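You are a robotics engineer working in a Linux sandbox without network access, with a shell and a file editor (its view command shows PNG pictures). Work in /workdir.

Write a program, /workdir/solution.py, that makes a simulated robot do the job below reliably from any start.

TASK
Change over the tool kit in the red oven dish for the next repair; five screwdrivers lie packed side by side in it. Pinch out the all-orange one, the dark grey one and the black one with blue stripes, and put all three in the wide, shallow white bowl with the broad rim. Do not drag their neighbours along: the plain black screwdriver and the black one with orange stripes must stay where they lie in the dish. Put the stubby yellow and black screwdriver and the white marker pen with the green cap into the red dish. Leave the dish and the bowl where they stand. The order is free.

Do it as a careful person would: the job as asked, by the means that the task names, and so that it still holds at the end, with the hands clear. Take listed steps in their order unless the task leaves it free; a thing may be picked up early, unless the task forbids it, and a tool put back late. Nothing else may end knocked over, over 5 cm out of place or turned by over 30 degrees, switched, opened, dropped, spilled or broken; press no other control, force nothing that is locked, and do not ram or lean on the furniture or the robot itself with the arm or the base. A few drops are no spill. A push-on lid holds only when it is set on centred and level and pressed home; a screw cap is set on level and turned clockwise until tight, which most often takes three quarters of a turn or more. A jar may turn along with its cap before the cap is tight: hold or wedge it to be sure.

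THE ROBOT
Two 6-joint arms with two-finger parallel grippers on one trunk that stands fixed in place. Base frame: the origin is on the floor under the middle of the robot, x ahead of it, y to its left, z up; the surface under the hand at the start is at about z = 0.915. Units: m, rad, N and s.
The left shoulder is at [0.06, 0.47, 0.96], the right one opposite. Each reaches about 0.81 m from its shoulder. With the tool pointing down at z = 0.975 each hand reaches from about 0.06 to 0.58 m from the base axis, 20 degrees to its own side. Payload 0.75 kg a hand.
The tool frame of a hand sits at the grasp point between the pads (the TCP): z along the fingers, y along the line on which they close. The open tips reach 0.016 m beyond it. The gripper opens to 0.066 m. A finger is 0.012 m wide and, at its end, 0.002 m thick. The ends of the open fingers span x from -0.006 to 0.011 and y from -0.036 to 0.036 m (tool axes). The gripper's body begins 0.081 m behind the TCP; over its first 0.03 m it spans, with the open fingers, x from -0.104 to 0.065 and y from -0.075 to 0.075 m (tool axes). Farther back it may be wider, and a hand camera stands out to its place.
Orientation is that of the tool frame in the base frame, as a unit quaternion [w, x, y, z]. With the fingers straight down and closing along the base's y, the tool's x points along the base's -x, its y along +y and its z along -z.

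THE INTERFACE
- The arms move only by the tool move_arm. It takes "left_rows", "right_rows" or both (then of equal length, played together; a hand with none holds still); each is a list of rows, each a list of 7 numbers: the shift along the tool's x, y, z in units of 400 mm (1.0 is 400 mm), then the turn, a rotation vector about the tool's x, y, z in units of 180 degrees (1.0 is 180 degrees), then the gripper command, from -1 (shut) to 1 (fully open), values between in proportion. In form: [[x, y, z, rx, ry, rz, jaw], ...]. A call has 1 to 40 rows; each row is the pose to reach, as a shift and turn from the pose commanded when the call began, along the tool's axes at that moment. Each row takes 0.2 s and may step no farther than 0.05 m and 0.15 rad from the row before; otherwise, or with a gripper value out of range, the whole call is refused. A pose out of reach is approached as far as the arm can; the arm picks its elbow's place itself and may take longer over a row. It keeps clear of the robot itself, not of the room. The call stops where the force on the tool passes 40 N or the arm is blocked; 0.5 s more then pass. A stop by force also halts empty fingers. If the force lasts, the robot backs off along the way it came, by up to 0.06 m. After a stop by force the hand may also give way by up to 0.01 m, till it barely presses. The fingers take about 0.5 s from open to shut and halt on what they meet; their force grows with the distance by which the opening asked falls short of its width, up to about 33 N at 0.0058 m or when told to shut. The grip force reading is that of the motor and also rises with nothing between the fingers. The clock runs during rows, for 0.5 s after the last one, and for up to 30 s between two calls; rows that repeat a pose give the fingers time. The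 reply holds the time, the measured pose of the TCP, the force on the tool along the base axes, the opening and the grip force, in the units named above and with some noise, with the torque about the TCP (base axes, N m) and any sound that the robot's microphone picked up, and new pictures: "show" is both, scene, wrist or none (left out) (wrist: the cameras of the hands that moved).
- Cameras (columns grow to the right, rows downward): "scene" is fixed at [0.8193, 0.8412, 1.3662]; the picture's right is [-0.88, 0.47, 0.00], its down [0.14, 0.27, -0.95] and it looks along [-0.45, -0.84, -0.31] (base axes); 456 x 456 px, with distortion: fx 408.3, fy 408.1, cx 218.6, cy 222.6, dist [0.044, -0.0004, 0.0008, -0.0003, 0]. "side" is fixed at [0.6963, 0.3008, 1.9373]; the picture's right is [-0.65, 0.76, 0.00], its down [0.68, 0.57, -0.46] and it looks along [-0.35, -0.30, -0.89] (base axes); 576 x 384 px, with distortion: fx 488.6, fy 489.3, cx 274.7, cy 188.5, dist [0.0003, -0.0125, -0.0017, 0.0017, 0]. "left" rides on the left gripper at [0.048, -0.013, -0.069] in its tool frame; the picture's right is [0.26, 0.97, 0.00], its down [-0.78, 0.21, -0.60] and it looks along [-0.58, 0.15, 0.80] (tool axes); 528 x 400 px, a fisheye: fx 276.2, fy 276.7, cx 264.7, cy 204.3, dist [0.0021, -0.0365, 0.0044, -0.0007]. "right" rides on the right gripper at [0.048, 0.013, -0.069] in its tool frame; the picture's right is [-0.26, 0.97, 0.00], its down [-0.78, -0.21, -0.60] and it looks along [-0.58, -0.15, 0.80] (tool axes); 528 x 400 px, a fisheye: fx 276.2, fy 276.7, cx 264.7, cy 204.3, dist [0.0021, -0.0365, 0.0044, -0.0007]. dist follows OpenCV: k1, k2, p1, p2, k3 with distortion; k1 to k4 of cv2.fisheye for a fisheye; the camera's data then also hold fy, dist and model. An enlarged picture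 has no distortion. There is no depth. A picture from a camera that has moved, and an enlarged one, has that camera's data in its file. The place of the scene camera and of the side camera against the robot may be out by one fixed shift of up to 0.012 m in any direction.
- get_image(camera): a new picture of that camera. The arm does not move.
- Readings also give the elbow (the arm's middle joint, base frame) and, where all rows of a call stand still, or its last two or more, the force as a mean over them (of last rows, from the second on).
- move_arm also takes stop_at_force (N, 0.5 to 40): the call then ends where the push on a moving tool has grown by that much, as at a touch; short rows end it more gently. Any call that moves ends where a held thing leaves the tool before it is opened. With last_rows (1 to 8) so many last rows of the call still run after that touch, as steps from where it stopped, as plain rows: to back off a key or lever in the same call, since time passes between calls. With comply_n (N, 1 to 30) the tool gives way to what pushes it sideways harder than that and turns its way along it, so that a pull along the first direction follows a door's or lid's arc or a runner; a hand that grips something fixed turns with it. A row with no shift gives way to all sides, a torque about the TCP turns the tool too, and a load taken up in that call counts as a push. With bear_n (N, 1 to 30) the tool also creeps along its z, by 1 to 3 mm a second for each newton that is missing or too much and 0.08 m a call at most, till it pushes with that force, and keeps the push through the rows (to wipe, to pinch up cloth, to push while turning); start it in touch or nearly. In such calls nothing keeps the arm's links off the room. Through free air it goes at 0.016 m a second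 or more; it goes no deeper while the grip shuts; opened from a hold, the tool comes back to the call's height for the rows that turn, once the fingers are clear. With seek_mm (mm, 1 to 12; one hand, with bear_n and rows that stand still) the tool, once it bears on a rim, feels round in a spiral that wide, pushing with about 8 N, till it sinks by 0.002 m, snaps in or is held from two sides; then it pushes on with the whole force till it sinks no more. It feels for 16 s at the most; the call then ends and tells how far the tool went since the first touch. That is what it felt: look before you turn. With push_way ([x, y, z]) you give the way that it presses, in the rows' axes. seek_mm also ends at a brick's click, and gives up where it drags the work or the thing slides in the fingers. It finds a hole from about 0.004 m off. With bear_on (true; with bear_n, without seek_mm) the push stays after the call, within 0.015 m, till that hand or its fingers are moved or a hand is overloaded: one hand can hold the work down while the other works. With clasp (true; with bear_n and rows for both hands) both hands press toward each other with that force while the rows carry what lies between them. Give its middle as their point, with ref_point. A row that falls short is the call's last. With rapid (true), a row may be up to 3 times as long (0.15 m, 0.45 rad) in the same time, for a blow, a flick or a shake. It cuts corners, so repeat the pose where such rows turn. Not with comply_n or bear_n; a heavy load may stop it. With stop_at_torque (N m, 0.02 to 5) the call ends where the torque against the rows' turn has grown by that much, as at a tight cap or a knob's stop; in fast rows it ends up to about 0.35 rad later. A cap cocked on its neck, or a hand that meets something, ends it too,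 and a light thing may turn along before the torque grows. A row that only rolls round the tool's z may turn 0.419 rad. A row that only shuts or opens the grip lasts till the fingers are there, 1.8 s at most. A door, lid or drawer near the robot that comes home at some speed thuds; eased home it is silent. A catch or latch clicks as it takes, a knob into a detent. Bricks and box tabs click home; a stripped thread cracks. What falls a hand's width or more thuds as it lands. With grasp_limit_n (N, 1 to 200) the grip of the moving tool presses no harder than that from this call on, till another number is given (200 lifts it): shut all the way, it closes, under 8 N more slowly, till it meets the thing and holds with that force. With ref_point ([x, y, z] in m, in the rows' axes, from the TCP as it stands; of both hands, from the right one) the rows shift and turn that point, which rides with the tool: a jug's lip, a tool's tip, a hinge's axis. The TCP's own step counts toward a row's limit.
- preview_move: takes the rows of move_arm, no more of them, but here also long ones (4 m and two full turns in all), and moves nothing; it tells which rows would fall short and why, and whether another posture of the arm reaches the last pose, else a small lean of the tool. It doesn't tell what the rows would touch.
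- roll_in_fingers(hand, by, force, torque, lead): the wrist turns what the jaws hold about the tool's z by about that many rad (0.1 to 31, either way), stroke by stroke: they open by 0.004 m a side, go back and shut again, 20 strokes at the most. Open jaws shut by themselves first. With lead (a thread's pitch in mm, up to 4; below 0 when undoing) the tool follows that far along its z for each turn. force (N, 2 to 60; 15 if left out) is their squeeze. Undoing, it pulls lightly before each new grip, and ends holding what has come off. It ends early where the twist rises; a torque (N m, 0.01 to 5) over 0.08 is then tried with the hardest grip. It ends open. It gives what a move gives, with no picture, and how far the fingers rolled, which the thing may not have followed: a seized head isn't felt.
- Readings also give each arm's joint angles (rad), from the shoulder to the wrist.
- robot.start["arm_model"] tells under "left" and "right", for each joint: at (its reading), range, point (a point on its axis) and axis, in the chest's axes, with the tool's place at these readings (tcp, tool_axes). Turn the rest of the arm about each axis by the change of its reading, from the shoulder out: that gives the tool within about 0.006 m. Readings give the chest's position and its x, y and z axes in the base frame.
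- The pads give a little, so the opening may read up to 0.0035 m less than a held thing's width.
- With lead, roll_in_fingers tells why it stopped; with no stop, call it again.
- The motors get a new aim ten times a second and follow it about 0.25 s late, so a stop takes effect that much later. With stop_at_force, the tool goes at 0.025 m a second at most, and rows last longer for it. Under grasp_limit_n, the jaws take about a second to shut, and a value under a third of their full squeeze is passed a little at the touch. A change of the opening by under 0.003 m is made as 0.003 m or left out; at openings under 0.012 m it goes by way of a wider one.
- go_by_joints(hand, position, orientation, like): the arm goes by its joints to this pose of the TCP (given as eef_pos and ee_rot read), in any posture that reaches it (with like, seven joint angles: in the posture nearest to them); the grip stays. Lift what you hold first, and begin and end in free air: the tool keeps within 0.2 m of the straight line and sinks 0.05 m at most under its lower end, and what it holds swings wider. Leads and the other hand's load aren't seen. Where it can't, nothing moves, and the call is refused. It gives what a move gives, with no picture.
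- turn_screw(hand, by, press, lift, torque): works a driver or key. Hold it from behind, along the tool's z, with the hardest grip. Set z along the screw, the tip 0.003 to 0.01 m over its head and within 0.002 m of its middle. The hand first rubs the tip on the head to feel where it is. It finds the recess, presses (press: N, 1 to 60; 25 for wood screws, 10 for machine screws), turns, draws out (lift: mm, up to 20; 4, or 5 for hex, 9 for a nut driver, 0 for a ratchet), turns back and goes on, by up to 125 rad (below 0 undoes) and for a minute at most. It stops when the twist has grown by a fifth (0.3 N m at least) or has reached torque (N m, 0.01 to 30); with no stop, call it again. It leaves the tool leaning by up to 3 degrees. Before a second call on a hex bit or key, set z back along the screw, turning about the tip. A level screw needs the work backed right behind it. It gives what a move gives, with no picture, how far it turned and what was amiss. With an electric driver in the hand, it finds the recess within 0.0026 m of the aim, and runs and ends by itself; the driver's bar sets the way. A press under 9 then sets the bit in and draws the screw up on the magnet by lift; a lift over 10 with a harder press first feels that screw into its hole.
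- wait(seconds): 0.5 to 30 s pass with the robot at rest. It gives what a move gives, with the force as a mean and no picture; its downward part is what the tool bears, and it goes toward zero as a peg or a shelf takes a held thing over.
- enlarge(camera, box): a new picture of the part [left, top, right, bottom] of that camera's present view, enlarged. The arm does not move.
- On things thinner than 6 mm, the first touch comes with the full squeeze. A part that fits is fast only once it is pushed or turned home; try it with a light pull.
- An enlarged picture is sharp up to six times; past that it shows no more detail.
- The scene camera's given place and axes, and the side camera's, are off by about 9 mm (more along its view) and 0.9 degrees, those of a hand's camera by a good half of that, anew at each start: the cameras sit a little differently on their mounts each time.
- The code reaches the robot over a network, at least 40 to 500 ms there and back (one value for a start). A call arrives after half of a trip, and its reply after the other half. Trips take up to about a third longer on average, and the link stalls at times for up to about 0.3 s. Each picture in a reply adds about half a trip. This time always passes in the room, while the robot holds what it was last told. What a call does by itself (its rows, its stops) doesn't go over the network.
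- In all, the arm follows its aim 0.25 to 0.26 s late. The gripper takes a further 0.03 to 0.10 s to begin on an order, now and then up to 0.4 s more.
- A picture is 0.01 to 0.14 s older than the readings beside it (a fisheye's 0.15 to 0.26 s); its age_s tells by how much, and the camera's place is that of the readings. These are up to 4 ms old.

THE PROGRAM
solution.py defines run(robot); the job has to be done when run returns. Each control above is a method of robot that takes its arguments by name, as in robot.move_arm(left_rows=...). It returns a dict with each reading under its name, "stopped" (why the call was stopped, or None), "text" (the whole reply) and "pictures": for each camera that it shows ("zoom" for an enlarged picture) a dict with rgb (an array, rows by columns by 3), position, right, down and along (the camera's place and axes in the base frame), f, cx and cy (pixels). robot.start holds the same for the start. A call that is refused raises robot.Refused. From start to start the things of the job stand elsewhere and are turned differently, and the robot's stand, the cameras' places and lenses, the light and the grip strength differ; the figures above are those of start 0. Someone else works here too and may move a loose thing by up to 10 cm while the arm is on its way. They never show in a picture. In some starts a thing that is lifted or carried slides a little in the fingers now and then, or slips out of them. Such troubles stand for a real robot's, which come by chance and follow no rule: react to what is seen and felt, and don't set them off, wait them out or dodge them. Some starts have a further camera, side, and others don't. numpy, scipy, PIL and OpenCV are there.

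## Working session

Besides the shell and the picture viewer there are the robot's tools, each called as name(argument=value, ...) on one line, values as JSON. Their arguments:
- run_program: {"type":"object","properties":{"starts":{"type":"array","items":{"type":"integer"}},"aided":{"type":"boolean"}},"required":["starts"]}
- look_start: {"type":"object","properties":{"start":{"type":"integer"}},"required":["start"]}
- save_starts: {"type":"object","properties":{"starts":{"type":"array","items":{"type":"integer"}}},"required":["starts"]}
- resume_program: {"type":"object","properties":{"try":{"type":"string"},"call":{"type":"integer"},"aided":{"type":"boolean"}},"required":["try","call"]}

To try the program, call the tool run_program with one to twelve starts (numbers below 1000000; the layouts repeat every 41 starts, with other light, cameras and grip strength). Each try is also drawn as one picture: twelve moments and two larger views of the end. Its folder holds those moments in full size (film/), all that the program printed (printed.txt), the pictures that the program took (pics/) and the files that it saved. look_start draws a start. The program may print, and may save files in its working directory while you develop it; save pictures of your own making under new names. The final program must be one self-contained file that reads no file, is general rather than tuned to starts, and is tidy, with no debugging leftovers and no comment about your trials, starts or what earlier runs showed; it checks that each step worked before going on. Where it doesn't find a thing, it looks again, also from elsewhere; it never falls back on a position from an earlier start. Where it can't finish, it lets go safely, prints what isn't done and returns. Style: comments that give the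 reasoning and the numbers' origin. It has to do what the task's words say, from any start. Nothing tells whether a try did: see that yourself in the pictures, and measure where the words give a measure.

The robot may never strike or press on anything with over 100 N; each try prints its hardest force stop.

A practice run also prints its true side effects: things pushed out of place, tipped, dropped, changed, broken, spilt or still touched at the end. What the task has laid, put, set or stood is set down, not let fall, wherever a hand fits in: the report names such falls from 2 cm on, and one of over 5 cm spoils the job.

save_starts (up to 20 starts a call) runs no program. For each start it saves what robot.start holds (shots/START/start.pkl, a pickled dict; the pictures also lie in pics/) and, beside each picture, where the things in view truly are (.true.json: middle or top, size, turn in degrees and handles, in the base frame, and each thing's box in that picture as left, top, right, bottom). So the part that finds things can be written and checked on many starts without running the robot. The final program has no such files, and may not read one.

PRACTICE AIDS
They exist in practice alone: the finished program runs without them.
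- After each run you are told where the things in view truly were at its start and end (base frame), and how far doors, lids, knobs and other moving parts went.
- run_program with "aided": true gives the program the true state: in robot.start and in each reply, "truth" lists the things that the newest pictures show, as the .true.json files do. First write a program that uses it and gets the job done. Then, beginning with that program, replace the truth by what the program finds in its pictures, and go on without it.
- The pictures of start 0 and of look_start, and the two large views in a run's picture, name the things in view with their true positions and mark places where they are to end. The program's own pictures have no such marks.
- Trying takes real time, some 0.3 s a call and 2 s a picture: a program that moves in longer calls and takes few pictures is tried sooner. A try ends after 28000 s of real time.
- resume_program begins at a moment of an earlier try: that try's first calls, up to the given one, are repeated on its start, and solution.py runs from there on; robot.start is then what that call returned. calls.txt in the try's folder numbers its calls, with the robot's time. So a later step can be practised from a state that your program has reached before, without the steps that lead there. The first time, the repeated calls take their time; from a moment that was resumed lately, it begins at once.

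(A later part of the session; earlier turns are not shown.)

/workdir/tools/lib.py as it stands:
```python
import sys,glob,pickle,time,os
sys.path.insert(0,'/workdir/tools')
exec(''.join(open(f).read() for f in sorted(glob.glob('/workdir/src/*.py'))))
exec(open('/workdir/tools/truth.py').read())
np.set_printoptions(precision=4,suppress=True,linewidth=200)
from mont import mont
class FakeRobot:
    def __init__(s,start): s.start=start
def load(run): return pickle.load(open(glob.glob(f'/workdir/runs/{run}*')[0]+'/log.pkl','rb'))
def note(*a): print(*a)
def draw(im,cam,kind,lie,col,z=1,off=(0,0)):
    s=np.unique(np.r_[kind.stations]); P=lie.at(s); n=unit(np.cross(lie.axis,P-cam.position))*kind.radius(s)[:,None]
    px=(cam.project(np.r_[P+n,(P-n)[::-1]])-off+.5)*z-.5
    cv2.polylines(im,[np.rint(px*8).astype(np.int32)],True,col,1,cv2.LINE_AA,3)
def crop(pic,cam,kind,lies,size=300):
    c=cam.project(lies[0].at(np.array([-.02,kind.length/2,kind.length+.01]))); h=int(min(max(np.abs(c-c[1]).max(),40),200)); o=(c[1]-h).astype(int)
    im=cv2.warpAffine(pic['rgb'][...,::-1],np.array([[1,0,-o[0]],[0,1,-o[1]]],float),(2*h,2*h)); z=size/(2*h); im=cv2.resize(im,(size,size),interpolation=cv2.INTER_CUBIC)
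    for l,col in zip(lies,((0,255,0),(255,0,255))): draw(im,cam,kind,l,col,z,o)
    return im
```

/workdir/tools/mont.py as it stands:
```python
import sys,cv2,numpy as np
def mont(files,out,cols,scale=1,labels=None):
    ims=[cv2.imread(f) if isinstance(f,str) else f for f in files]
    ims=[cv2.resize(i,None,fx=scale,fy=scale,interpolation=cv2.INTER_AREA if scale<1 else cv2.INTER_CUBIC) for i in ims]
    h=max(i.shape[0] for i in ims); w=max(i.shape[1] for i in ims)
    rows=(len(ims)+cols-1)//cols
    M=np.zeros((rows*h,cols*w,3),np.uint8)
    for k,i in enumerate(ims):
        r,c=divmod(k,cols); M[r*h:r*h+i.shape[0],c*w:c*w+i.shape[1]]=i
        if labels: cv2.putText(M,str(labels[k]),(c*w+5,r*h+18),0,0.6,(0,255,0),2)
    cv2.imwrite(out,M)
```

```bash
cd /workdir && cat src/b_view.py src/d_arm.py
```

```text
# ----------------------------------------------------------------------------------------------
# Pictures
# ----------------------------------------------------------------------------------------------

class Camera:
    """A hand camera's fisheye lens at some pose; the columns of axes are right, down and along."""

    def __init__(self, picture, position, axes):
        self.picture, self.position, self.axes = picture, position, axes
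        self.focal = np.array([picture["f"], picture["fy"]])
        self.centre = np.array([picture["cx"], picture["cy"]])

    def project(self, points):
        q = (points - self.position) @ self.axes
        off_axis = np.hypot(q[..., 0], q[..., 1]) + 1e-9
        angle = np.arctan2(off_axis, q[..., 2])
        bent = angle * np.polyval([*self.picture["dist"][3::-1], 1], np.minimum(angle, 1.3) ** 2)
        return q[..., :2] * (bent / off_axis)[..., None] * self.focal + self.centre


def sample(image, pixels):
    """The image at these pixels (..., n, 2); NaN outside it."""
    flat = pixels.reshape(-1, pixels.shape[-2], 2).astype(np.float32)
    values = cv2.remap(image, flat[..., 0], flat[..., 1], cv2.INTER_LINEAR,
                       borderValue=[np.nan] * 4)
    return values.reshape(pixels.shape[:-1] + image.shape[2:])


def find_edges(image, pixels, normals, reach, contrast):
    """The place along each normal where the image falls, and whether it is a real edge."""
    steps = np.arange(-reach - 1, reach + 1.01, 0.5)
    profile = sample(image, pixels[:, None] + steps[:, None] * normals[:, None])
    fall = np.nan_to_num(profile[:, :-4] - profile[:, 4:]) / contrast
    steps = steps[2:-2]
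    inner = fall[:, 1:-1]
    peak = (inner >= fall[:, :-2]) & (inner > fall[:, 2:]) & (inner > 1)
    # Of several edges the stronger one wins, and of two good ones the nearer.
    worth = np.log(np.maximum(inner, 1)) - 0.8 * np.abs(steps[1:-1]) / reach
    best = np.where(peak, worth, -9).argmax(1) + 1
    a, b, c = (fall[np.arange(len(best)), best + k] for k in (-1, 0, 1))
    offset = steps[best] + 0.25 * (a - c) / np.minimum(a - 2 * b + c, -1e-6)
    return pixels + np.clip(offset, -reach, reach)[:, None] * normals, peak.any(1)


def fit_outline(trace, shown, image, contrast, start, prior, covariance, reaches):
    """Fit parameters so that an outline lies on the image's edges, held by a Gaussian prior.

    trace(x) gives two arrays of pixels: the outline's points, and for each a point a little
    farther along it, with the inside on the right.  It depends on the parameters x[shown] alone.
    Each reach (px) is one search for the edges.
    Returns the parameters, their covariance and the share of the points that lie on an edge.
    """
    x, held = start.copy(), np.linalg.inv(covariance)
    for reach in reaches:
        pixels, ahead = trace(x)
        normals = unit(ahead - pixels) @ np.array([[0.0, -1.0], [1.0, 0.0]])
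        edges, real = find_edges(image, pixels, normals, reach, contrast)
        miss = ((pixels - edges) * normals).sum(1)
        ways = np.eye(len(x))[shown]
        slopes = np.stack([((trace(x + 1e-5 * way)[0] - pixels) * normals).sum(1)
                           for way in ways], 1) @ ways / 1e-5
        for _ in range(4):
            # Neighbouring points err together, so each counts as if it were 1.5 px unsure.
            weight = real / (1 + (3 * miss / reach) ** 2) ** 2 / max(1.5, reach / 2) ** 2
            information = held + slopes.T @ (weight[:, None] * slopes)
            step = np.linalg.solve(information, held @ (prior - x) - slopes.T @ (weight * miss))
            x, miss = x + step, miss + slopes @ step
    return x, np.linalg.inv(information), (real & (np.abs(miss) < 1.2)).mean()


# One finger's hull in the tool's axes, y counted outward from the opening: four corners of the
# tip, four at the knuckle.  Fitted to the outlines of the fingers in the hand cameras' pictures.
FINGER = np.array([[0.0086, 0, 0.016], [0.0086, 0.0018, 0.016],
                   [-0.0013, 0, 0.016], [-0.0013, 0.0018, 0.016],
                   [0.019, 0.0049, -0.035], [0.019, 0.0229, -0.035],
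                   [-0.019, 0.0049, -0.035], [-0.012, 0.0229, -0.035]])
PADS = np.array([0.0037, 0, 0.007])     # the middle of where the pads meet a thing

# Corners of the hand (tool axes), measured on enlarged pictures of it: the rail and its back
# plate, the camera on the near side and the bracket on the far side.
HAND = np.array(
    [(x, y, z) for x, z in ((-0.015, -0.069), (0.022, -0.069), (-0.024, -0.09), (0.034, -0.09))
     for y in np.linspace(-0.075, 0.075, 11)]
    + [(x, y, z) for x, z in ((0.046, -0.076), (0.058, -0.067), (0.067, -0.079),
                              (-0.058, -0.11), (-0.098, -0.093), (-0.107, -0.116))
       for y in np.linspace(-0.024, 0.024, 5)])
KNUCKLE = np.array([(x, y, -0.044) for x in (-0.022, -0.005, 0.013, 0.03) for y in (0.005, 0.028)])


def fingers(points, opening):
    """Points of one finger, placed on both; for several openings, one set for each."""
    one = points + np.multiply.outer(opening, [[0, 0.5, 0]])
    return np.concatenate([one, one * [1, -1, 1]], -2)


def finger_outline(camera, opening):
    """Points on the fingers' straight edges as this camera (in the tool's axes) sees them."""
    points, ahead = [], []
    for corners in np.split(fingers(FINGER, opening), 2):
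        q = (corners - camera.position) @ camera.axes
        hull = cv2.convexHull((1000 * q[:, :2] / q[:, 2:]).astype(np.float32), returnPoints=False)
        for a, b in zip(hull[:, 0], np.roll(hull[:, 0], -1)):
            if min(a, b) < 4:
                count = int(np.linalg.norm(corners[b] - corners[a]) / 0.0012) + 1
                share = (np.arange(count)[:, None] + 0.5) / count
                points.append(corners[a] + share * (corners[b] - corners[a]))
                ahead.append(points[-1] + 0.001 * unit(corners[b] - corners[a]))
    return np.concatenate(points), np.concatenate(ahead)


def dish_rim(dish):
    """Points round the inner edge of the dish's rim, clockwise from above."""
    straight = DISH_HALF - DISH_CORNER
    arc = np.linspace(0, np.pi / 2, 11)
    quarter = np.concatenate([
        np.c_[np.full(14, DISH_HALF[0]), np.linspace(0.003, straight[1], 15)[:-1]],
        straight + DISH_CORNER * direction(arc)[:, :2],
        np.c_[np.linspace(straight[0], 0.003, 23)[1:], np.full(22, DISH_HALF[1])]])
    half = np.concatenate([quarter, (quarter * [-1, 1])[::-1]])
    ring = np.concatenate([half, -half])[::-1]
    c, s = np.cos(dish[2]), np.sin(dish[2])
    return np.c_[dish[:2] + ring @ np.array([[c, s], [-s, c]]), np.full(len(ring), DISH_RIM)]


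def dish_outline(dish):
    """The rim and the outer corners of the handles."""
    along, across = grid([-1, 1], [-1, 1])
    return np.r_[dish_rim(dish), np.r_[dish[:2], DISH_RIM]
                 + np.outer(along, (DISH_HALF[0] + 0.025) * direction(dish[2]))
                 + np.outer(across, 0.06 * direction(dish[2] + np.pi / 2))]


def bowl_rim(bowl):
    """Points round the outer edge of the bowl, clockwise from above."""
    return np.r_[bowl, BOWL_RIM] + BOWL_RADIUS * direction(-np.arange(120) * np.pi / 60)


def ring_trace(camera, ring):
    pixels = camera.project(ring)
    return pixels, pixels + np.roll(pixels, -1, 0) - np.roll(pixels, 1, 0)


# ----------------------------------------------------------------------------------------------
# The arms
# ----------------------------------------------------------------------------------------------

FULL_OPENING = 0.066
# Half the dead band (rad) that friction leaves in each joint, shoulder to wrist; measured by
# reversing one joint at a time, and taken a little low so that feeding it forward cannot overshoot.
DEAD_BAND = np.array([0.003, 0.016, 0.007, 0.005, 0.004, 0.004])
TOOL_IN_FLANGE = np.array([[0.0, 0, 1], [0, 1, 0], [-1, 0, 0]])


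class Setback(Exception):
    """A step has not worked."""


class Missing(Setback):
    """Something was sought everywhere in vain."""


class Arm:
    """One arm with its gripper.  Its poses are true ones: the reading plus what pictures add."""

    def __init__(self, robot, side):
        self.robot, self.side = robot, side
        model = robot.start["arm_model"][side]
        points = np.array(model["point"])
        self.shoulder = points[1] + robot.start["chest position"]
        self.upper, self.fore, self.hand = np.linalg.norm(
            [points[3] - points[1], points[5] - points[3], model["tcp"] - points[5]], axis=1)
        self.error = np.zeros(12)       # of the reading: each joint's, then the tool's turn, shift
        self.mount = np.zeros(6)        # the camera's turn and shift on the hand
        self.jaw = FULL_OPENING
        self.load = self.hold = None    # the kind of thing in the fingers, and how they hold it
        self.errand = None              # the grasp or release that it is on its way to
        self.snags = []                 # those that it has failed at
        self.take(robot.start)
        self.aim = self.read            # what was last commanded; rows count from it
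        self.play = np.zeros(6)         # where each joint is in its dead band, -1 to 1

    def take(self, reply):
        w, x, y, z = reply[self.side + "_ee_rot"]
        self.read = (np.array(reply[self.side + "_eef_pos"]),
                     Rotation.from_quat([x, y, z, w]).as_matrix())
        self.posture = self.joints(*self.read)
        self.opening = reply[self.side + "_opening"]
        self.reply = reply

    @property
    def pose(self):
        return self.pose_given(self.error)

    def pose_given(self, error):
        position, axes = self.pose_at(self.posture + error[:6])
        return position + axes @ error[9:], axes @ turn(error[6:9])

    def posture_for(self, position, axes):
        """What the joints read when the hand truly is in this pose."""
        axes = axes @ turn(-self.error[6:9])
        return self.joints(position - axes @ self.error[9:], axes) - self.error[:6]

    def camera(self, picture, mount=None):
        """The camera of a picture just taken, in the tool's axes."""
        mount = self.mount if mount is None else mount
        position, axes = self.read
        u, _, v = np.linalg.svd(np.stack([picture[k] for k in ("right", "down", "along")], 1))
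        return Camera(picture, axes.T @ (picture["position"] - position) + mount[3:],
                      turn(mount[:3]) @ axes.T @ u @ v)

    def find_mount(self, picture):
        """Measure how the camera sits on the hand, from the outlines of the black fingers."""
        dark = -np.minimum(picture["rgb"].max(2), 140).astype(np.float32)
        for reaches in ((30, 20, 12), (6, 4, 3)):
            outline = finger_outline(self.camera(picture), self.opening)
            # The description gives the camera's errors as about 0.5 degrees and 5 mm in all.
            self.mount = fit_outline(
                lambda x: [self.camera(picture, x).project(points) for points in outline],
                np.arange(6), dark, 20, self.mount, np.zeros(6),
                np.diag(np.repeat([0.006, 0.004], 3) ** 2), reaches)[0]

    def joints(self, position, axes):
        """Heading and rise of the upper arm, bend of the elbow, and the wrist's three angles."""
        wrist = position - self.hand * axes[..., 2] - self.shoulder
        heading = heading_of(wrist)
        span = (wrist ** 2).sum(-1) - self.upper ** 2 - self.fore ** 2
        bend = np.arccos(np.clip(span / (2 * self.upper * self.fore), -1, 1))
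        rise = (np.arctan2(wrist[..., 2], np.hypot(wrist[..., 0], wrist[..., 1]))
                + np.arctan2(self.fore * np.sin(bend), self.upper + self.fore * np.cos(bend)))
        rest = euler("ZY", heading, bend - rise).swapaxes(-1, -2) @ axes @ TOOL_IN_FLANGE.T
        return np.stack([heading, rise, bend, np.arctan2(rest[..., 1, 0], -rest[..., 2, 0]),
                         np.arccos(np.clip(rest[..., 0, 0], -1, 1)),
                         np.arctan2(rest[..., 0, 1], rest[..., 0, 2])], -1)

    def pose_at(self, joints):
        heading, rise, bend, *wrist = joints.T
        axes = euler("ZY", heading, bend - rise) @ euler("XYX", *wrist) @ TOOL_IN_FLANGE
        return (self.shoulder + self.upper * direction(heading, rise)
                + self.fore * direction(heading, rise - bend) + self.hand * axes[..., 2]), axes

    def strain(self, position, axes):
        """0 for an easy pose, 1 at the limit of the arm, more beyond it."""
        _, _, bend, twist, pitch, roll = self.posture_for(position, axes).T
        # With the elbow bent by under 0.25 rad the arm is within 5 mm of being stretched out, and
        # below about 0.6 rad the joints' friction alone can read as 40 N and stop a move.
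        # The wrist's pitch ends at 2.2 rad, its rolls at 3.05; at a pitch of 0 it flips over.
        return np.max([(0.85 - bend) / 0.6, (pitch - 1.85) / 0.27, (0.6 - pitch) / 0.3,
                       (np.abs(roll) - 2.6) / 0.33, (np.abs(twist) - 1.5) / 0.6, 0 * bend], axis=0)

    def eased(self, position, axes, lean, back, beside=None):
        """The nearest easy pose; the fingers may lean outward and the hand may be drawn in.

        If the hand is to go straight between it and the pose beside, it may be as hard as that,
        and the wrist must not have to swing round on the way.
        """
        outward = direction(heading_of(position - self.shoulder))
        lean, back = grid(np.linspace(0, lean, 15), np.linspace(0, back, 15))
        position = position - np.outer(back, outward)
        axes = turn(np.outer(lean, np.cross(outward, UP))) @ axes
        cost, allowed = lean + 8 * back, 0.4
        if beside:
            allowed = max(allowed, self.strain(*beside))
            change = self.joints(position, axes) - self.joints(*beside)
            cost += 100 * (np.abs(change[:, 5]) > 2)
        best = (cost + 30 * np.maximum(self.strain(position, axes) - allowed, 0)).argmin()
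        return position[best], axes[best]

    def above(self, position, axes, height):
        """The pose that much higher.  Among things the hand rises steeply and keeps its lean."""
        return self.eased(position + height * UP, axes, 5 * max(height - 0.035, 0), 0.6 * height,
                          (position, axes))

    def send(self, positions, axes, **options):
        """Command these poses, in rows within the robot's limits.  False if it stopped the call."""
        positions = np.r_[[self.aim[0]], positions]
        turns = Rotation.from_matrix(np.r_[[self.aim[1]], axes])
        count = np.maximum(np.linalg.norm(np.diff(positions, axis=0), axis=1) / 0.048,
                           (turns[:-1].inv() * turns[1:]).magnitude() / 0.14).astype(int) + 1
        due, rows = np.r_[0, count.cumsum()], np.arange(1, count.sum() + 1)
        positions = interp1d(due, positions, axis=0)(rows)
        axes = Slerp(due, turns)(rows).as_matrix()
        for first in range(0, len(positions), 20):      # 20 rows turn by well under half a turn
            p, r = positions[first:first + 20], axes[first:first + 20]
            rows = np.c_[(p - self.aim[0]) @ self.aim[1] / 0.4, rotvec(self.aim[1].T @ r) / np.pi,
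                         np.full(len(p), 2 * self.jaw / FULL_OPENING - 1)]
            try:
                self.take(self.robot.move_arm(**{self.side + "_rows": rows.tolist()}, **options))
            except self.robot.Refused as refusal:
                self.fail(f"a move was refused: {refusal}")
            self.aim = p[-1], r[-1]
            # A joint trails its command by 0.06 rad at most; beyond that, the row fell short.
            lag = np.abs(self.joints(*self.aim) - self.posture).max()
            if self.reply["stopped"] or lag > 0.09:
                self.aim, self.play = self.read, np.zeros(6)
            if self.is_bereft():
                raise Setback(f"the {self.load.name} slipped out")
            if self.reply["stopped"]:
                return False
        return True

    def fail(self, why):
        if self.errand:
            self.snags.append(self.errand)
        raise Setback(why)

    def is_bereft(self):
        """Whether the fingers have closed up where they should hold something."""
        return self.load is not None and self.opening < 0.001

    def swing(self, posture, step, feed):
        """Go to a posture with all joints turning evenly, which keeps them in their ranges.

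        Over some centimetres that is a straight line; a long way is kept from sagging.  Where a
        joint reverses, its dead band is taken up too.
        """
        before, position = self.posture, self.pose_at(posture)[0]
        change, lag = posture - before, self.joints(*self.aim) - before
        distance = np.linalg.norm(position - self.read[0])
        rows = int(max(distance / step, np.abs(change).max() / 0.11)) + 1
        way, leans = self.pose_at(before + np.outer(np.arange(1, rows + 1) / rows, change))
        way[:, 2] = np.maximum(way[:, 2], min(self.read[0][2], position[2]))
        play, aims = self.play, []
        for joints in self.joints(way, leans):
            play = np.clip(play + (joints - before) / 0.002, -1, 1)
            aims.append(joints + lag + feed * DEAD_BAND * (play - self.play))
            before = joints
        self.play = play
        return self.send(*self.pose_at(np.array(aims)))

    def move(self, position, axes, step=0.03, within=0.03):
        """Go to a true pose, in rows of this step, and correct till the reading is that near it."""
        miss = np.inf
        for feed in (1, 0.8, 0.5, 0.3):
            # Friction alone can stop a move by force; unlike a thing, it lets the next one get on.
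            whole = self.swing(self.posture_for(position, axes), step, feed)
            before, off = miss, self.pose[0] - position
            miss = np.linalg.norm(off)
            if miss < (within if whole else 0.012):
                return
            # Where a correction gains nothing, another would only press harder on what is below.
            if miss > max(0.8 * before, before - 0.01) and (miss > 0.012 or off[2] > 0.7 * miss):
                break
        if miss > max(within, 0.012):
            self.fail(f"the {self.side} hand did not get to its place")

    def set_jaw(self, opening):
        # Friction alone reads as up to 10 N.  With more, the hand bears on something: it eases off
        # by less than the joints' dead band, so that the fingers do not scrape.
        if self.reply[self.side + "_force"][2] > 12:
            self.send(self.aim[0][None] + 0.003 * UP, self.aim[1][None])
        self.jaw = float(np.clip(opening, 0, FULL_OPENING))
        for _ in range(3):      # a stop by force halts the fingers too
            if self.send(self.aim[0][None], self.aim[1][None]):
                break

    def viewpoint(self, place, distance):
        """The pose that shows a place from that far, as upright as the arm's reach allows.

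        The middle of the camera's free view, above the fingertips, is 8 degrees off the fingers.
        """
        lean = np.radians(np.arange(0, 56, 5))
        axes = euler("ZY", heading_of(place - self.shoulder), -lean) @ DOWNWARD
        position = place - axes @ [-0.14 * distance, 0, distance]
        best = (4 * self.strain(position, axes) ** 2 + lean).argmin()
        return position[best], axes[best]
```

```bash
cd /workdir && cat tools/sub.py && cat tools/plan_all.sh && cat tools/devlog.py && cat tools/watch.py && cat tools/truth.py && ls runs | tail -14
```

```text
def sub(p, pairs):
    s=open(p).read()
    for a,b in pairs:
        if isinstance(a,tuple): a=s[s.index(a[0]):s.index(a[1],s.index(a[0]))]
        assert s.count(a)==1,(p,a,s.count(a))
        s=s.replace(a,b)
    open(p,'w').write(s)
(python tools/plan_test.py $(seq 0 20) > /tmp/p1.txt & python tools/plan_test.py $(seq 21 40) > /tmp/p2.txt; wait); cat /tmp/p1.txt /tmp/p2.txt > /tmp/p.txt; grep -c . /tmp/p.txt; grep NONE /tmp/p.txt; python - <<'E'
import re,numpy as np
R=[]
for l in open('/tmp/p.txt'):
    m=re.match(r'(\d+) (\w+)\s+(\w) g ([\d.]+).*\| r ([\d.]+).*sink ([-\d.]+)',l)
    if m: R.append((int(m[1]),m[2],float(m[4]),float(m[5]),float(m[6])))
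for k in ('blue','grey','orange','stubby','pen'):
    r=[x for x in R if x[1]==k]
    print(k,'g',np.percentile([x[2] for x in r],[50,90,100]).round(1),max(r,key=lambda x:x[2])[0],'r',np.percentile([x[3] for x in r],[50,90,100]).round(1),max(r,key=lambda x:x[3])[0],'sink',max(x[4] for x in r))
E


import pickle as _pickle, traceback as _tb, time as _time
class _Logged:
    def __init__(s, robot):
        s._r = robot; s.start = robot.start; s.Refused = robot.Refused
        s.log = [('start', {}, robot.start)]
    def __getattr__(s, name):
        f = getattr(s._r, name)
        def call(**kw):
            r = f(**kw); s.log.append((name, kw, r))
            if r.get('stopped'): note('STOP', name, r['stopped'])
            return r
        return call
_notes = []
_LOG = [None]
def note(*a):
    np.set_printoptions(precision=4, suppress=True, linewidth=200)
    n = len(_LOG[0].log) - 1 if _LOG[0] else 0
    _notes.append('%3d ' % n + ' '.join(('%.4f' % x) if isinstance(x, (float, np.floating)) else str(x) for x in a))
_run = run
def run(robot):
    r = _LOG[0] = _Logged(robot); t0 = _time.process_time()
    try:
        _run(r)
    except Exception:
        note(_tb.format_exc()); print('CRASH', _tb.format_exc()[-400:])
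    note('cpu', _time.process_time() - t0)
    open('notes.txt', 'w').write('\n'.join(_notes) + '\n')
    _pickle.dump(r.log, open('log.pkl', 'wb'))


_T = {}
def _report(S, arm, tag):
    ts = arm.reply.get('truth')
    s = f'{tag} {arm.side[0]} z={arm.read[0][2]:.3f} err={np.round(np.r_[rotvec(arm.pose[1] @ arm.read[1].T), arm.pose[0] - arm.read[0]] * 1e3).astype(int)} lost={[SHORT.get(k, k.name[:5]) for k in S.lost]}'
    s += ' rims %.2f %.2f' % (S.seen.get(DISH, 0), S.seen.get(BOWL, 0))
    if S.across: s += ' across %s' % [SHORT[k] for k in S.across]
    seen = {k: v for k, v in S.seen.items() if k in SHORT}
    if ts:
        _T.update({t['name']: t for t in ts}); d, b, _ = from_truth(_T.values()); Lt = from_truth(ts)[2]
        if d is not None and S.place_of(DISH) is not None:
            dd = S.dish.copy(); dd[2] = d[2] + wrap(2 * (dd[2] - d[2])) / 2
            def off(p, q): return np.round(1e3 * np.r_[in_dish_axes(dd, p) - in_dish_axes(d, q), (p - q)[2:]]).astype(int)
            if b is not None and S.place_of(BOWL) is not None: s += ' bowl%s' % off(S.bowl, b)
            for k, sc in seen.items():
                if k in Lt: s += ' %s %.2f%s' % (SHORT[k], sc, off(S.lies[k].at(k.length / 2), Lt[k].at(k.length / 2)))
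                else: s += ' %s %.2f?' % (SHORT[k], sc)
            if arm.load in Lt: s += ' HELD%s' % off(arm.hold.lie(*arm.pose).at(arm.load.length / 2), Lt[arm.load].at(arm.load.length / 2)) + ' slope %.0f tilt %s' % (np.degrees(np.arcsin(arm.hold.lie(*arm.pose).axis[2])), [t.get('tilt') for t in ts if TRUE.get(t['name']) is arm.load][0])
    else: s += ' ' + ' '.join('%s %.2f' % (SHORT[k], sc) for k, sc in seen.items())
    note(s)
def _after(owner, name, f):
    g = owner[name] if isinstance(owner, dict) else getattr(owner, name)
    def w(*a, **k):
        r = g(*a, **k); f(r, *a); return r
    if isinstance(owner, dict): owner[name] = w
    else: setattr(owner, name, w)
def _studied(v, S, arm, picture): S._arm = arm; _report(S, arm, 'look')
_after(Scene, 'study', _studied)
_after(Scene, 'seek', lambda r, S, view, kinds: kinds and _report(S, S._arm, 'seek'))
def _q(arm, m): return arm.posture_for(m.position, m.axes)[2:].round(2)
_after(globals(), 'best_transfer', lambda r, arms, src, kind, *a: r[0] and note('== plan', SHORT[kind], r[0].side, r[1].cost, r[1].hold.axes[:, 0].round(2), r[1].hold.butt.round(3), r[1].axes[:, 2].round(2), _q(*r)))
_after(Job, 'aim_again', lambda r, J, arm, kind, g: note('again', kind in J.scene.seen, r.cost, ((r.position - g.position) * 1e3).round(1)))
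_after(Job, 'plan_release', lambda r, J, arm, *a: note('release', r.cost, r.position, r.axes[:, 2].round(2), _q(arm, r)))
_after(Pattern, 'in_fingers', lambda r, P, view, pose, h: note('inhand', 0, np.degrees(rotvec(r.axes @ h.axes.T)[1]), ((r.butt - h.butt) * 1e3).round(1)))
_setjaw, _letgo = Arm.set_jaw, Job.let_go
def _wjaw(arm, opening):
    if opening == 0: note('at grasp', ((arm.pose[0] - arm.errand.position) * 1e3).round(1), 'F', arm.reply[arm.side + '_force'][2])
    _setjaw(arm, opening)
    if opening == 0: note('shut', arm.opening, arm.errand.hold.width, arm.reply[arm.side + '_grip_force'])
def _wletgo(J, arm, opening):
    if arm.errand: note('at release', ((arm.pose[0] - arm.errand.position) * 1e3).round(1), 'F', arm.reply[arm.side + '_force'][2])
    _letgo(J, arm, opening)
Arm.set_jaw, Job.let_go = _wjaw, _wletgo
_print = print
def print(s):
    note(s.replace('Setback:', 'SETBACK'))
    if not s.startswith('Setback'): _print(s)
TRUE={'black and blue cross-head screwdriver':BLUE,'black and orange flat screwdriver':STRIPED,'grey cross-head screwdriver':GREY,'orange flat screwdriver':ORANGE,'plain black flat screwdriver':BLACK,'stubby screwdriver':STUBBY,'marker pen':PEN}
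SHORT={BLUE:'blue',STRIPED:'strip',GREY:'grey',ORANGE:'orange',BLACK:'black',STUBBY:'stubby',PEN:'pen'}
def from_truth(ts):
    dish=bowl=None; L={}
    for t in ts:
        if t['name']=='oven dish': dish=np.r_[t['centre'][:2],np.radians(t['yaw'])]
        if t['name']=='pasta bowl': bowl=np.array(t['centre'][:2])
        if t['name'] in TRUE:
            k=TRUE[t['name']]; a=direction(np.radians(t['yaw'])); L[k]=Lie(np.array(t['centre'])-a*k.length/2,a)
    return dish,bowl,L
020_start233
020_start234
021_start229
021_start231
021_start233
021_start236
021_start237
021_start238
021_start239
021_start240
021_start241
021_start243
021_start244
021_start245
```

```bash
cd /workdir && cat tools/rep.py tools/show.py tools/calls.py tools/endpics.py; cat runs/021*231*/notes.txt | head -60
```

```text
# compact report on aided logs: moves of vessels/neighbours between looks, setbacks, misses
exec(open('/workdir/tools/lib.py').read())
import re
for f in sorted(sum([glob.glob(f'runs/{p}*/log.pkl') for p in sys.argv[1:]],[])):
    d=os.path.dirname(f); L=pickle.load(open(f,'rb')); N=open(d+'/notes.txt').read().split('\n'); T={}; ev=[]
    for i,(m,kw,r) in enumerate(L):
        for t in r.get('truth') or []:
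            n=t['name']; c=np.r_[t['centre'],t['yaw']] if 'yaw' in t and 'centre' in t else None
            lim={'oven dish':.002,'pasta bowl':.002,'plain black flat screwdriver':.012,'black and orange flat screwdriver':.012}.get(n)
            if lim and n in T and np.linalg.norm((c-T[n])[:3])>lim: ev.append((i,'%s%s'%(n.split()[-1][:4] if lim<.01 else SHORT[TRUE[n]],np.rint((c-T[n])*[1e3,1e3,1e3,1]).astype(int))))
            T[n]=c
    for l in N:
        if not l.strip() or not l.split()[0].isdigit(): continue
        i=int(l.split()[0]); v=[np.array(x.split(),float) for x in re.findall(r'\[([-\d. ]*)\]',l)]
        if 'SETBACK' in l or 'STOP' in l or 'Traceback' in l: ev.append((i,l[4:60].replace('SETBACK the ','!')))
        elif '== plan' in l: ev.append((i,'<'+l.split()[3]+' '+l.split()[4][0]+('%.0f'%float(l.split()[5]))+'>'))
        elif ' at ' in l and np.abs(v[0]).max()>4.5: ev.append((i,l.split()[2][0]+str(np.rint(v[0]).astype(int))))
        elif 'inhand' in l and (abs(float(l.split()[3]))>8 or abs(v[0][0])>6): ev.append((i,'inhand %s %s'%(l.split()[3][:5],v[0])))
        elif 'HELD' in l and ' look ' in l and np.abs(v[-1]).max()>7: ev.append((i,'HELD%s'%v[-1].astype(int)))
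    print(d[5:],len(L),'looks',sum(' look ' in l for l in N),re.sub(r'\[ +','[',re.sub(' +',' ',' '.join(e if e[0]=='<' else f'{i}:{e}' for i,e in sorted(ev,key=lambda e:e[0])))))
import sys,pickle; sys.path.insert(0,'tools')
from mont import mont
run=sys.argv[1]; L=pickle.load(open(f'runs/{run}/log.pkl','rb'))
ids=[int(x) for x in sys.argv[2].split(',')] if len(sys.argv)>2 and sys.argv[2]!='all' else [i for i,l in enumerate(L) if l[2].get('pictures')]
ims=[];lab=[]
for i in ids:
    for c,p in L[i][2]['pictures'].items():
        if i==0 and c!='right': continue
        ims.append(p['rgb'][...,::-1].copy()); lab.append(f'{i} {c}')
mont(ims,'view/a.png',int(sys.argv[3]) if len(sys.argv)>3 else 3,float(sys.argv[4]) if len(sys.argv)>4 else 1,lab)
exec(open('/workdir/tools/lib.py').read())
L=load(sys.argv[1]); a,b=int(sys.argv[2]),int(sys.argv[3])
arms={h:Arm(FakeRobot(L[0][2]),h) for h in('left','right')}
for i in range(a,b+1):
    m,kw,r=L[i]
    for h in arms:
        if h+'_rows' in kw:
            A=arms[h]; A.take(r); print(i,h[0],len(kw[h+'_rows']),A.read[0].round(3),'z',A.read[1][:,2].round(2),'q',np.array(r[h+'_joint angles']).round(2),'F',np.array(r[h+'_force']).round(0),round(r[h+'_opening'],4),r['stopped'] or '',[l for l in r['text'].split('\n') if not l.startswith(('left','right','chest','time','truth')) and 'pics' not in l][:2])
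# the last two wrist pictures (dish, bowl) of each try
import sys,glob,cv2; sys.path.insert(0,'/workdir/tools')
from mont import mont
ims=[];lab=[]
for d in sorted(sum([glob.glob(f'runs/{p}*') for p in sys.argv[2:]],[])):
    f=sorted(x for x in glob.glob(d+'/pics/*.png') if 'left' in x or 'right' in x)
    for x in {'both':f[-2:],'bowl':f[-1:],'dish':f[-2:-1]}[sys.argv[1]]:
        ims.append(cv2.imread(x)[20:290,110:420]); lab.append(d.split('start')[1])
mont(ims,'view/a.png',4,1,lab)
  0 look l z=1.162 err=[ 10 -19   8   3   2   1] lost=['blue', 'pen', 'white', 'grey', 'black', 'strip', 'orange', 'stubby'] rims 0.55 0.00
  0 seek l z=1.162 err=[ 10 -19   8   3   2   1] lost=['blue', 'pen', 'white', 'grey', 'black', 'strip', 'orange', 'stubby'] rims 0.55 0.00
  0 look r z=1.159 err=[0 0 0 0 0 0] lost=['blue', 'pen', 'white', 'grey', 'black', 'strip', 'orange', 'stubby'] rims 0.00 0.00
  0 seek r z=1.159 err=[0 0 0 0 0 0] lost=['blue', 'pen', 'white', 'grey', 'black', 'strip', 'orange', 'stubby'] rims 0.00 0.00
  2 look l z=1.139 err=[  3 -24  25   6  -1   0] lost=['blue', 'pen', 'white', 'grey', 'black', 'strip', 'orange', 'stubby'] rims 0.65 0.00
  2 seek l z=1.139 err=[  3 -24  25   6  -1   0] lost=['pen', 'white', 'black', 'grey', 'stubby'] rims 0.65 0.00 blue 0.56[ 3  2 -3] strip 0.51[ 2  1 -1] orange 0.48[ 0  0 -2]
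  4 look l z=1.141 err=[  9 -10  30   3   2   2] lost=['pen', 'black', 'grey', 'stubby'] rims 0.66 0.46 bowl[3 1] blue 0.50[ 2  2 -2] strip 0.57[ 1  1 -2] orange 0.52[ 2  0 -2]
  4 seek l z=1.141 err=[  9 -10  30   3   2   2] lost=['pen', 'black', 'grey', 'stubby'] rims 0.66 0.46 bowl[3 1] blue 0.50[ 2  2 -2] strip 0.57[ 1  1 -2] orange 0.52[ 2  0 -2]
  6 look l z=1.187 err=[ 7 -7 25  4  0  3] lost=['pen', 'black', 'grey', 'stubby'] rims 0.70 0.53 bowl[3 0] blue 0.51[ 2  2 -2] strip 0.58[ 3  1 -2] orange 0.51[ 2  0 -2]
  6 seek l z=1.187 err=[ 7 -7 25  4  0  3] lost=['pen', 'stubby'] rims 0.70 0.53 bowl[3 0] blue 0.51[ 2  2 -2] strip 0.58[ 3  1 -2] orange 0.51[ 2  0 -2] grey 0.49[ 2  1 -2] black 0.46[ 2  1 -2]
  8 look l z=1.139 err=[ 3 -1 25  2  3  2] lost=['pen', 'stubby'] rims 0.39 0.68 bowl[ 2 -1]
  8 seek l z=1.139 err=[ 3 -1 25  2  3  2] lost=['pen'] rims 0.39 0.68 bowl[ 2 -1] stubby 0.73[ 0  0 -2]
 10 look l z=1.139 err=[ 2  0 26  1  3  1] lost=['pen'] rims 0.36 0.72 bowl[ 1 -1]
 10 seek l z=1.139 err=[ 2  0 26  1  3  1] lost=['pen'] rims 0.36 0.72 bowl[ 1 -1]
 12 look l z=1.191 err=[10 -2 29  2  3  4] lost=['pen'] rims 0.51 0.76 bowl[ 1 -1] blue 0.42[ 4  2 -2] black 0.46[ 2 -1 -2]
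 12 seek l z=1.191 err=[10 -2 29  2  3  4] lost=[] rims 0.51 0.76 bowl[ 1 -1] blue 0.42[ 4  2 -2] black 0.46[ 2 -1 -2] pen 0.79[-1  3  0]
 12 == plan blue left 10.4527 [-0.97  0.   -0.26] [0.116 0.    0.041] [ 0.48  0.26 -0.84] [0.66 0.57 1.47 0.46]
 14 look l z=1.032 err=[ -9 -12  26   1   0   3] lost=[] rims 0.27 0.20 bowl[ 1 -1] blue 0.37[ 1  4 -3] strip 0.38[ 3  2 -2] orange 0.32[ 0  0 -2] grey 0.17[12  1 -2] black 0.23[ 7  0 -2]
 14 seek l z=1.032 err=[ -9 -12  26   1   0   3] lost=[] rims 0.27 0.20 bowl[ 1 -1] blue 0.37[ 1  4 -3] strip 0.38[ 3  2 -2] orange 0.32[ 0  0 -2] grey 0.17[12  1 -2] black 0.23[ 7  0 -2]
 14 again True 5.9141 [ 1.9  2.1 -0.9]
 18 look l z=0.977 err=[-10 -10  25   1   0   2] lost=[] rims 0.00 0.22 bowl[ 1 -1]
 18 again False 5.9276 [-0.1  0.   0. ]
 20 at grasp [ 1.2 -0.8 10.9] F 21.7000
 22 shut 0.0000 0.0052 25.8000
 24 SETBACK the fingers missed the black screwdriver with blue stripes.
 28 look l z=1.141 err=[ 2  4 27  3  2  3] lost=[] rims 0.56 0.85 bowl[ 0 -2] blue 0.45[ 4  1 -1] strip 0.47[ 2  2 -1] orange 0.44[4 0 1] grey 0.34[2 1 0]
 28 == plan blue left 13.8597 [ 0.98 -0.   -0.17] [-0.111  0.     0.031] [ 0.38  0.21 -0.9 ] [ 0.59  0.43  1.5  -2.65]
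 31 look l z=1.037 err=[ 2 -7 26  0  0  2] lost=[] rims 0.30 0.51 bowl[ 0 -2] blue 0.47[ 1  1 -1] strip 0.61[ 1  1 -1] grey 0.40[ 3  0 -1]
 31 seek l z=1.037 err=[ 2 -7 26  0  0  2] lost=[] rims 0.30 0.51 bowl[ 0 -2] blue 0.47[ 1  1 -1] strip 0.61[ 1  1 -1] grey 0.40[ 3  0 -1]
 31 again True 8.6628 [-1.6  2.   1.3]
 34 look l z=0.980 err=[ 7 -7 26  0  0  1] lost=[] rims 0.00 0.00 bowl[ 0 -2] blue 0.47[-1  1 -1]
 34 again True 7.7889 [ 0.1  1.7 -0. ]
 35 at grasp [-1.2  0.4  0.2] F 5.6000
 36 shut 0.0042 0.0052 32.6000
 38 release 26.7866 [0.6084 0.0844 0.977 ] [ 0.39 -0.38 -0.84] [ 0.42 -0.13  1.1  -0.91]
 40 look l z=1.103 err=[ 4  8 21 -1  1  0] lost=[] rims 0.13 0.43 bowl[ 1 -2] HELD[ 0  3 -1] slope -4 tilt 44
 40 inhand 0 -1.7189 [ 1.3 -0.  -3.7]
 40 release 31.4042 [0.5976 0.0905 0.9806] [ 0.33 -0.41 -0.85] [ 0.45 -0.2   1.14 -0.89]
 43 at release [-1.8 -0.7 -5.5] F -7.2000
 48 look l z=1.062 err=[-7  1 16 -2  1  0] lost=[] rims 0.00 0.88 bowl[-2  0] blue 0.45[-1  2 -2]
 48 seek l z=1.062 err=[-7  1 16 -2  1  0] lost=[] rims 0.00 0.88 bowl[-2  0] blue 0.53[ 0  1 -1]
 48 == plan grey left 7.2975 [-0.97  0.   -0.26] [0.111 0.    0.039] [ 0.2   0.27 -0.94] [0.65 0.31 1.68 0.52]
 50 look l z=1.046 err=[-8 -6 19  0  1  4] lost=[] rims 0.45 0.49 bowl[-3 -1] strip 0.62[-2  2 -1] orange 0.59[-1  1 -1] grey 0.30[0 2 0] black 0.28[10  0  0]
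 50 seek l z=1.046 err=[-8 -6 19  0  1  4] lost=[] rims 0.45 0.49 bowl[-3 -1] strip 0.62[-2  2 -1] orange 0.59[-1  1 -1] grey 0.30[0 2 0] black 0.28[10  0  0]
 50 again True 2.5414 [0.9 2.6 1. ]
 53 look l z=0.973 err=[-7 -6 19  0  1  4] lost=[] rims 0.00 0.00 bowl[-3 -1] strip 0.39[-5  3  0] grey 0.27[-3  4  0]
 53 again True 2.3174 [1.4 2.5 0. ]
 55 at grasp [ 0.9  2.  -0.1] F 10.1000
 56 shut 0.0042 0.0052 33.5000
 58 release 19.4009 [0.6056 0.1025 0.9751] [ 0.4  -0.42 -0.82] [ 0.7  -0.19  0.92  2.45]
 60 look l z=1.109 err=[ 6 22  9  0  2  1] lost=[] rims 0.00 0.40 bowl[-3  0] HELD[ 0  5 -2] slope -4 tilt 49
 60 inhand 0 0.5730 [-2.5  0.  -2.3]
 60 release 20.4913 [0.6087 0.1022 0.975 ] [ 0.39 -0.42 -0.82] [ 0.63 -0.2   0.96  2.45]
 63 at release [-0.7  0.1  1.2] F 3.8000
 69 look l z=1.062 err=[-6  2 11 -2  0 -1] lost=['grey'] rims 0.00 0.70 bowl[-2 -2] blue 0.46[-2  0 -1]
 69 seek l z=1.062 err=[-6  2 11 -2  0 -1] lost=[] rims 0.00 0.70 bowl[-2 -2] blue 0.46[-2  0 -1] grey 0.26[-13 -19  14]
 69 == plan orange left 8.2162 [-0.94  0.   -0.34] [0.099 0.    0.045] [ 0.1   0.35 -0.93] [0.59 0.26 1.83 0.52]
 71 look l z=1.049 err=[-3 -6 19 -1  0  3] lost=[] rims 0.43 0.26 bowl[-2 -2] strip 0.62[-1  2 -1] orange 0.57[0 1 0] black 0.33[ 3 -2  0]
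 71 seek l z=1.049 err=[-3 -6 19 -1  0  3] lost=[] rims 0.43 0.26 bowl[-2 -2] strip 0.62[-1  2 -1] orange 0.57[0 0 0] black 0.33[ 3 -2  0]
 71 again True 3.4626 [-1.6 -1.2  1.2]
```

```bash
cd /workdir && python tools/show.py 021_start231 14,18,31,34 2 1.2 && python tools/calls.py 021_start231 14 24; grep -c "again False" runs/02*/notes.txt | grep -v ":0"; grep -c "again True" runs/02*/notes.txt | awk -F: '{s+=$2} END {print s}'
```

```text
14 l 1 [0.388 0.073 1.032] z [ 0.48  0.26 -0.84] q [ 1.09  0.54  0.    0.99 -0.58  1.61 -0.48] F [-9. 18. -5.] 0.0659  []
15 l 4 [0.447 0.052 1.015] z [ 0.53  0.19 -0.82] q [ 1.02  0.69  0.    0.8  -0.59  1.52 -0.51] F [-13.  20.  -5.] 0.0168  []
16 l 3 [0.444 0.056 0.972] z [ 0.47  0.25 -0.85] q [ 1.01  0.74  0.    0.82 -0.56  1.53 -0.51] F [-11.  18.  -4.] 0.0168  []
17 l 1 [0.448 0.052 0.978] z [ 0.49  0.24 -0.84] q [ 1.01  0.75  0.    0.79 -0.57  1.54 -0.52] F [ 0. -1.  4.] 0.0168  []
18 l 1 [0.449 0.052 0.977] z [ 0.49  0.24 -0.84] q [ 1.01  0.75  0.    0.79 -0.57  1.53 -0.52] F [ 3. -6.  4.] 0.0168  []
19 l 4 [0.449 0.05  0.951] z [ 0.5   0.24 -0.83] q [ 1.02  0.76  0.    0.87 -0.59  1.46 -0.46] F [  6. -14.  18.] 0.0162  []
20 l 2 [0.449 0.05  0.951] z [ 0.5   0.23 -0.83] q [ 1.02  0.76  0.    0.88 -0.58  1.45 -0.46] F [ 2. -9. 22.] 0.016  []
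21 l 1 [0.449 0.05  0.951] z [ 0.5   0.23 -0.83] q [ 1.02  0.76  0.    0.88 -0.58  1.45 -0.46] F [-4.  2. 17.] 0.0158  []
22 l 1 [0.448 0.049 0.946] z [ 0.49  0.23 -0.84] q [ 1.02  0.76  0.    0.88 -0.58  1.45 -0.46] F [-6.  6. 13.] 0.0  []
23 l 1 [0.448 0.049 0.946] z [ 0.49  0.23 -0.84] q [ 1.02  0.76  0.    0.88 -0.58  1.45 -0.46] F [-7.  8. 10.] 0.0  []
24 l 1 [0.446 0.049 0.938] z [ 0.48  0.24 -0.85] q [ 1.01  0.78  0.    0.88 -0.56  1.45 -0.47] F [ 2. -5. 10.] 0.0166  []
runs/020_start229/notes.txt:1
runs/020_start234/notes.txt:1
runs/021_start231/notes.txt:1
runs/021_start236/notes.txt:1
204
```

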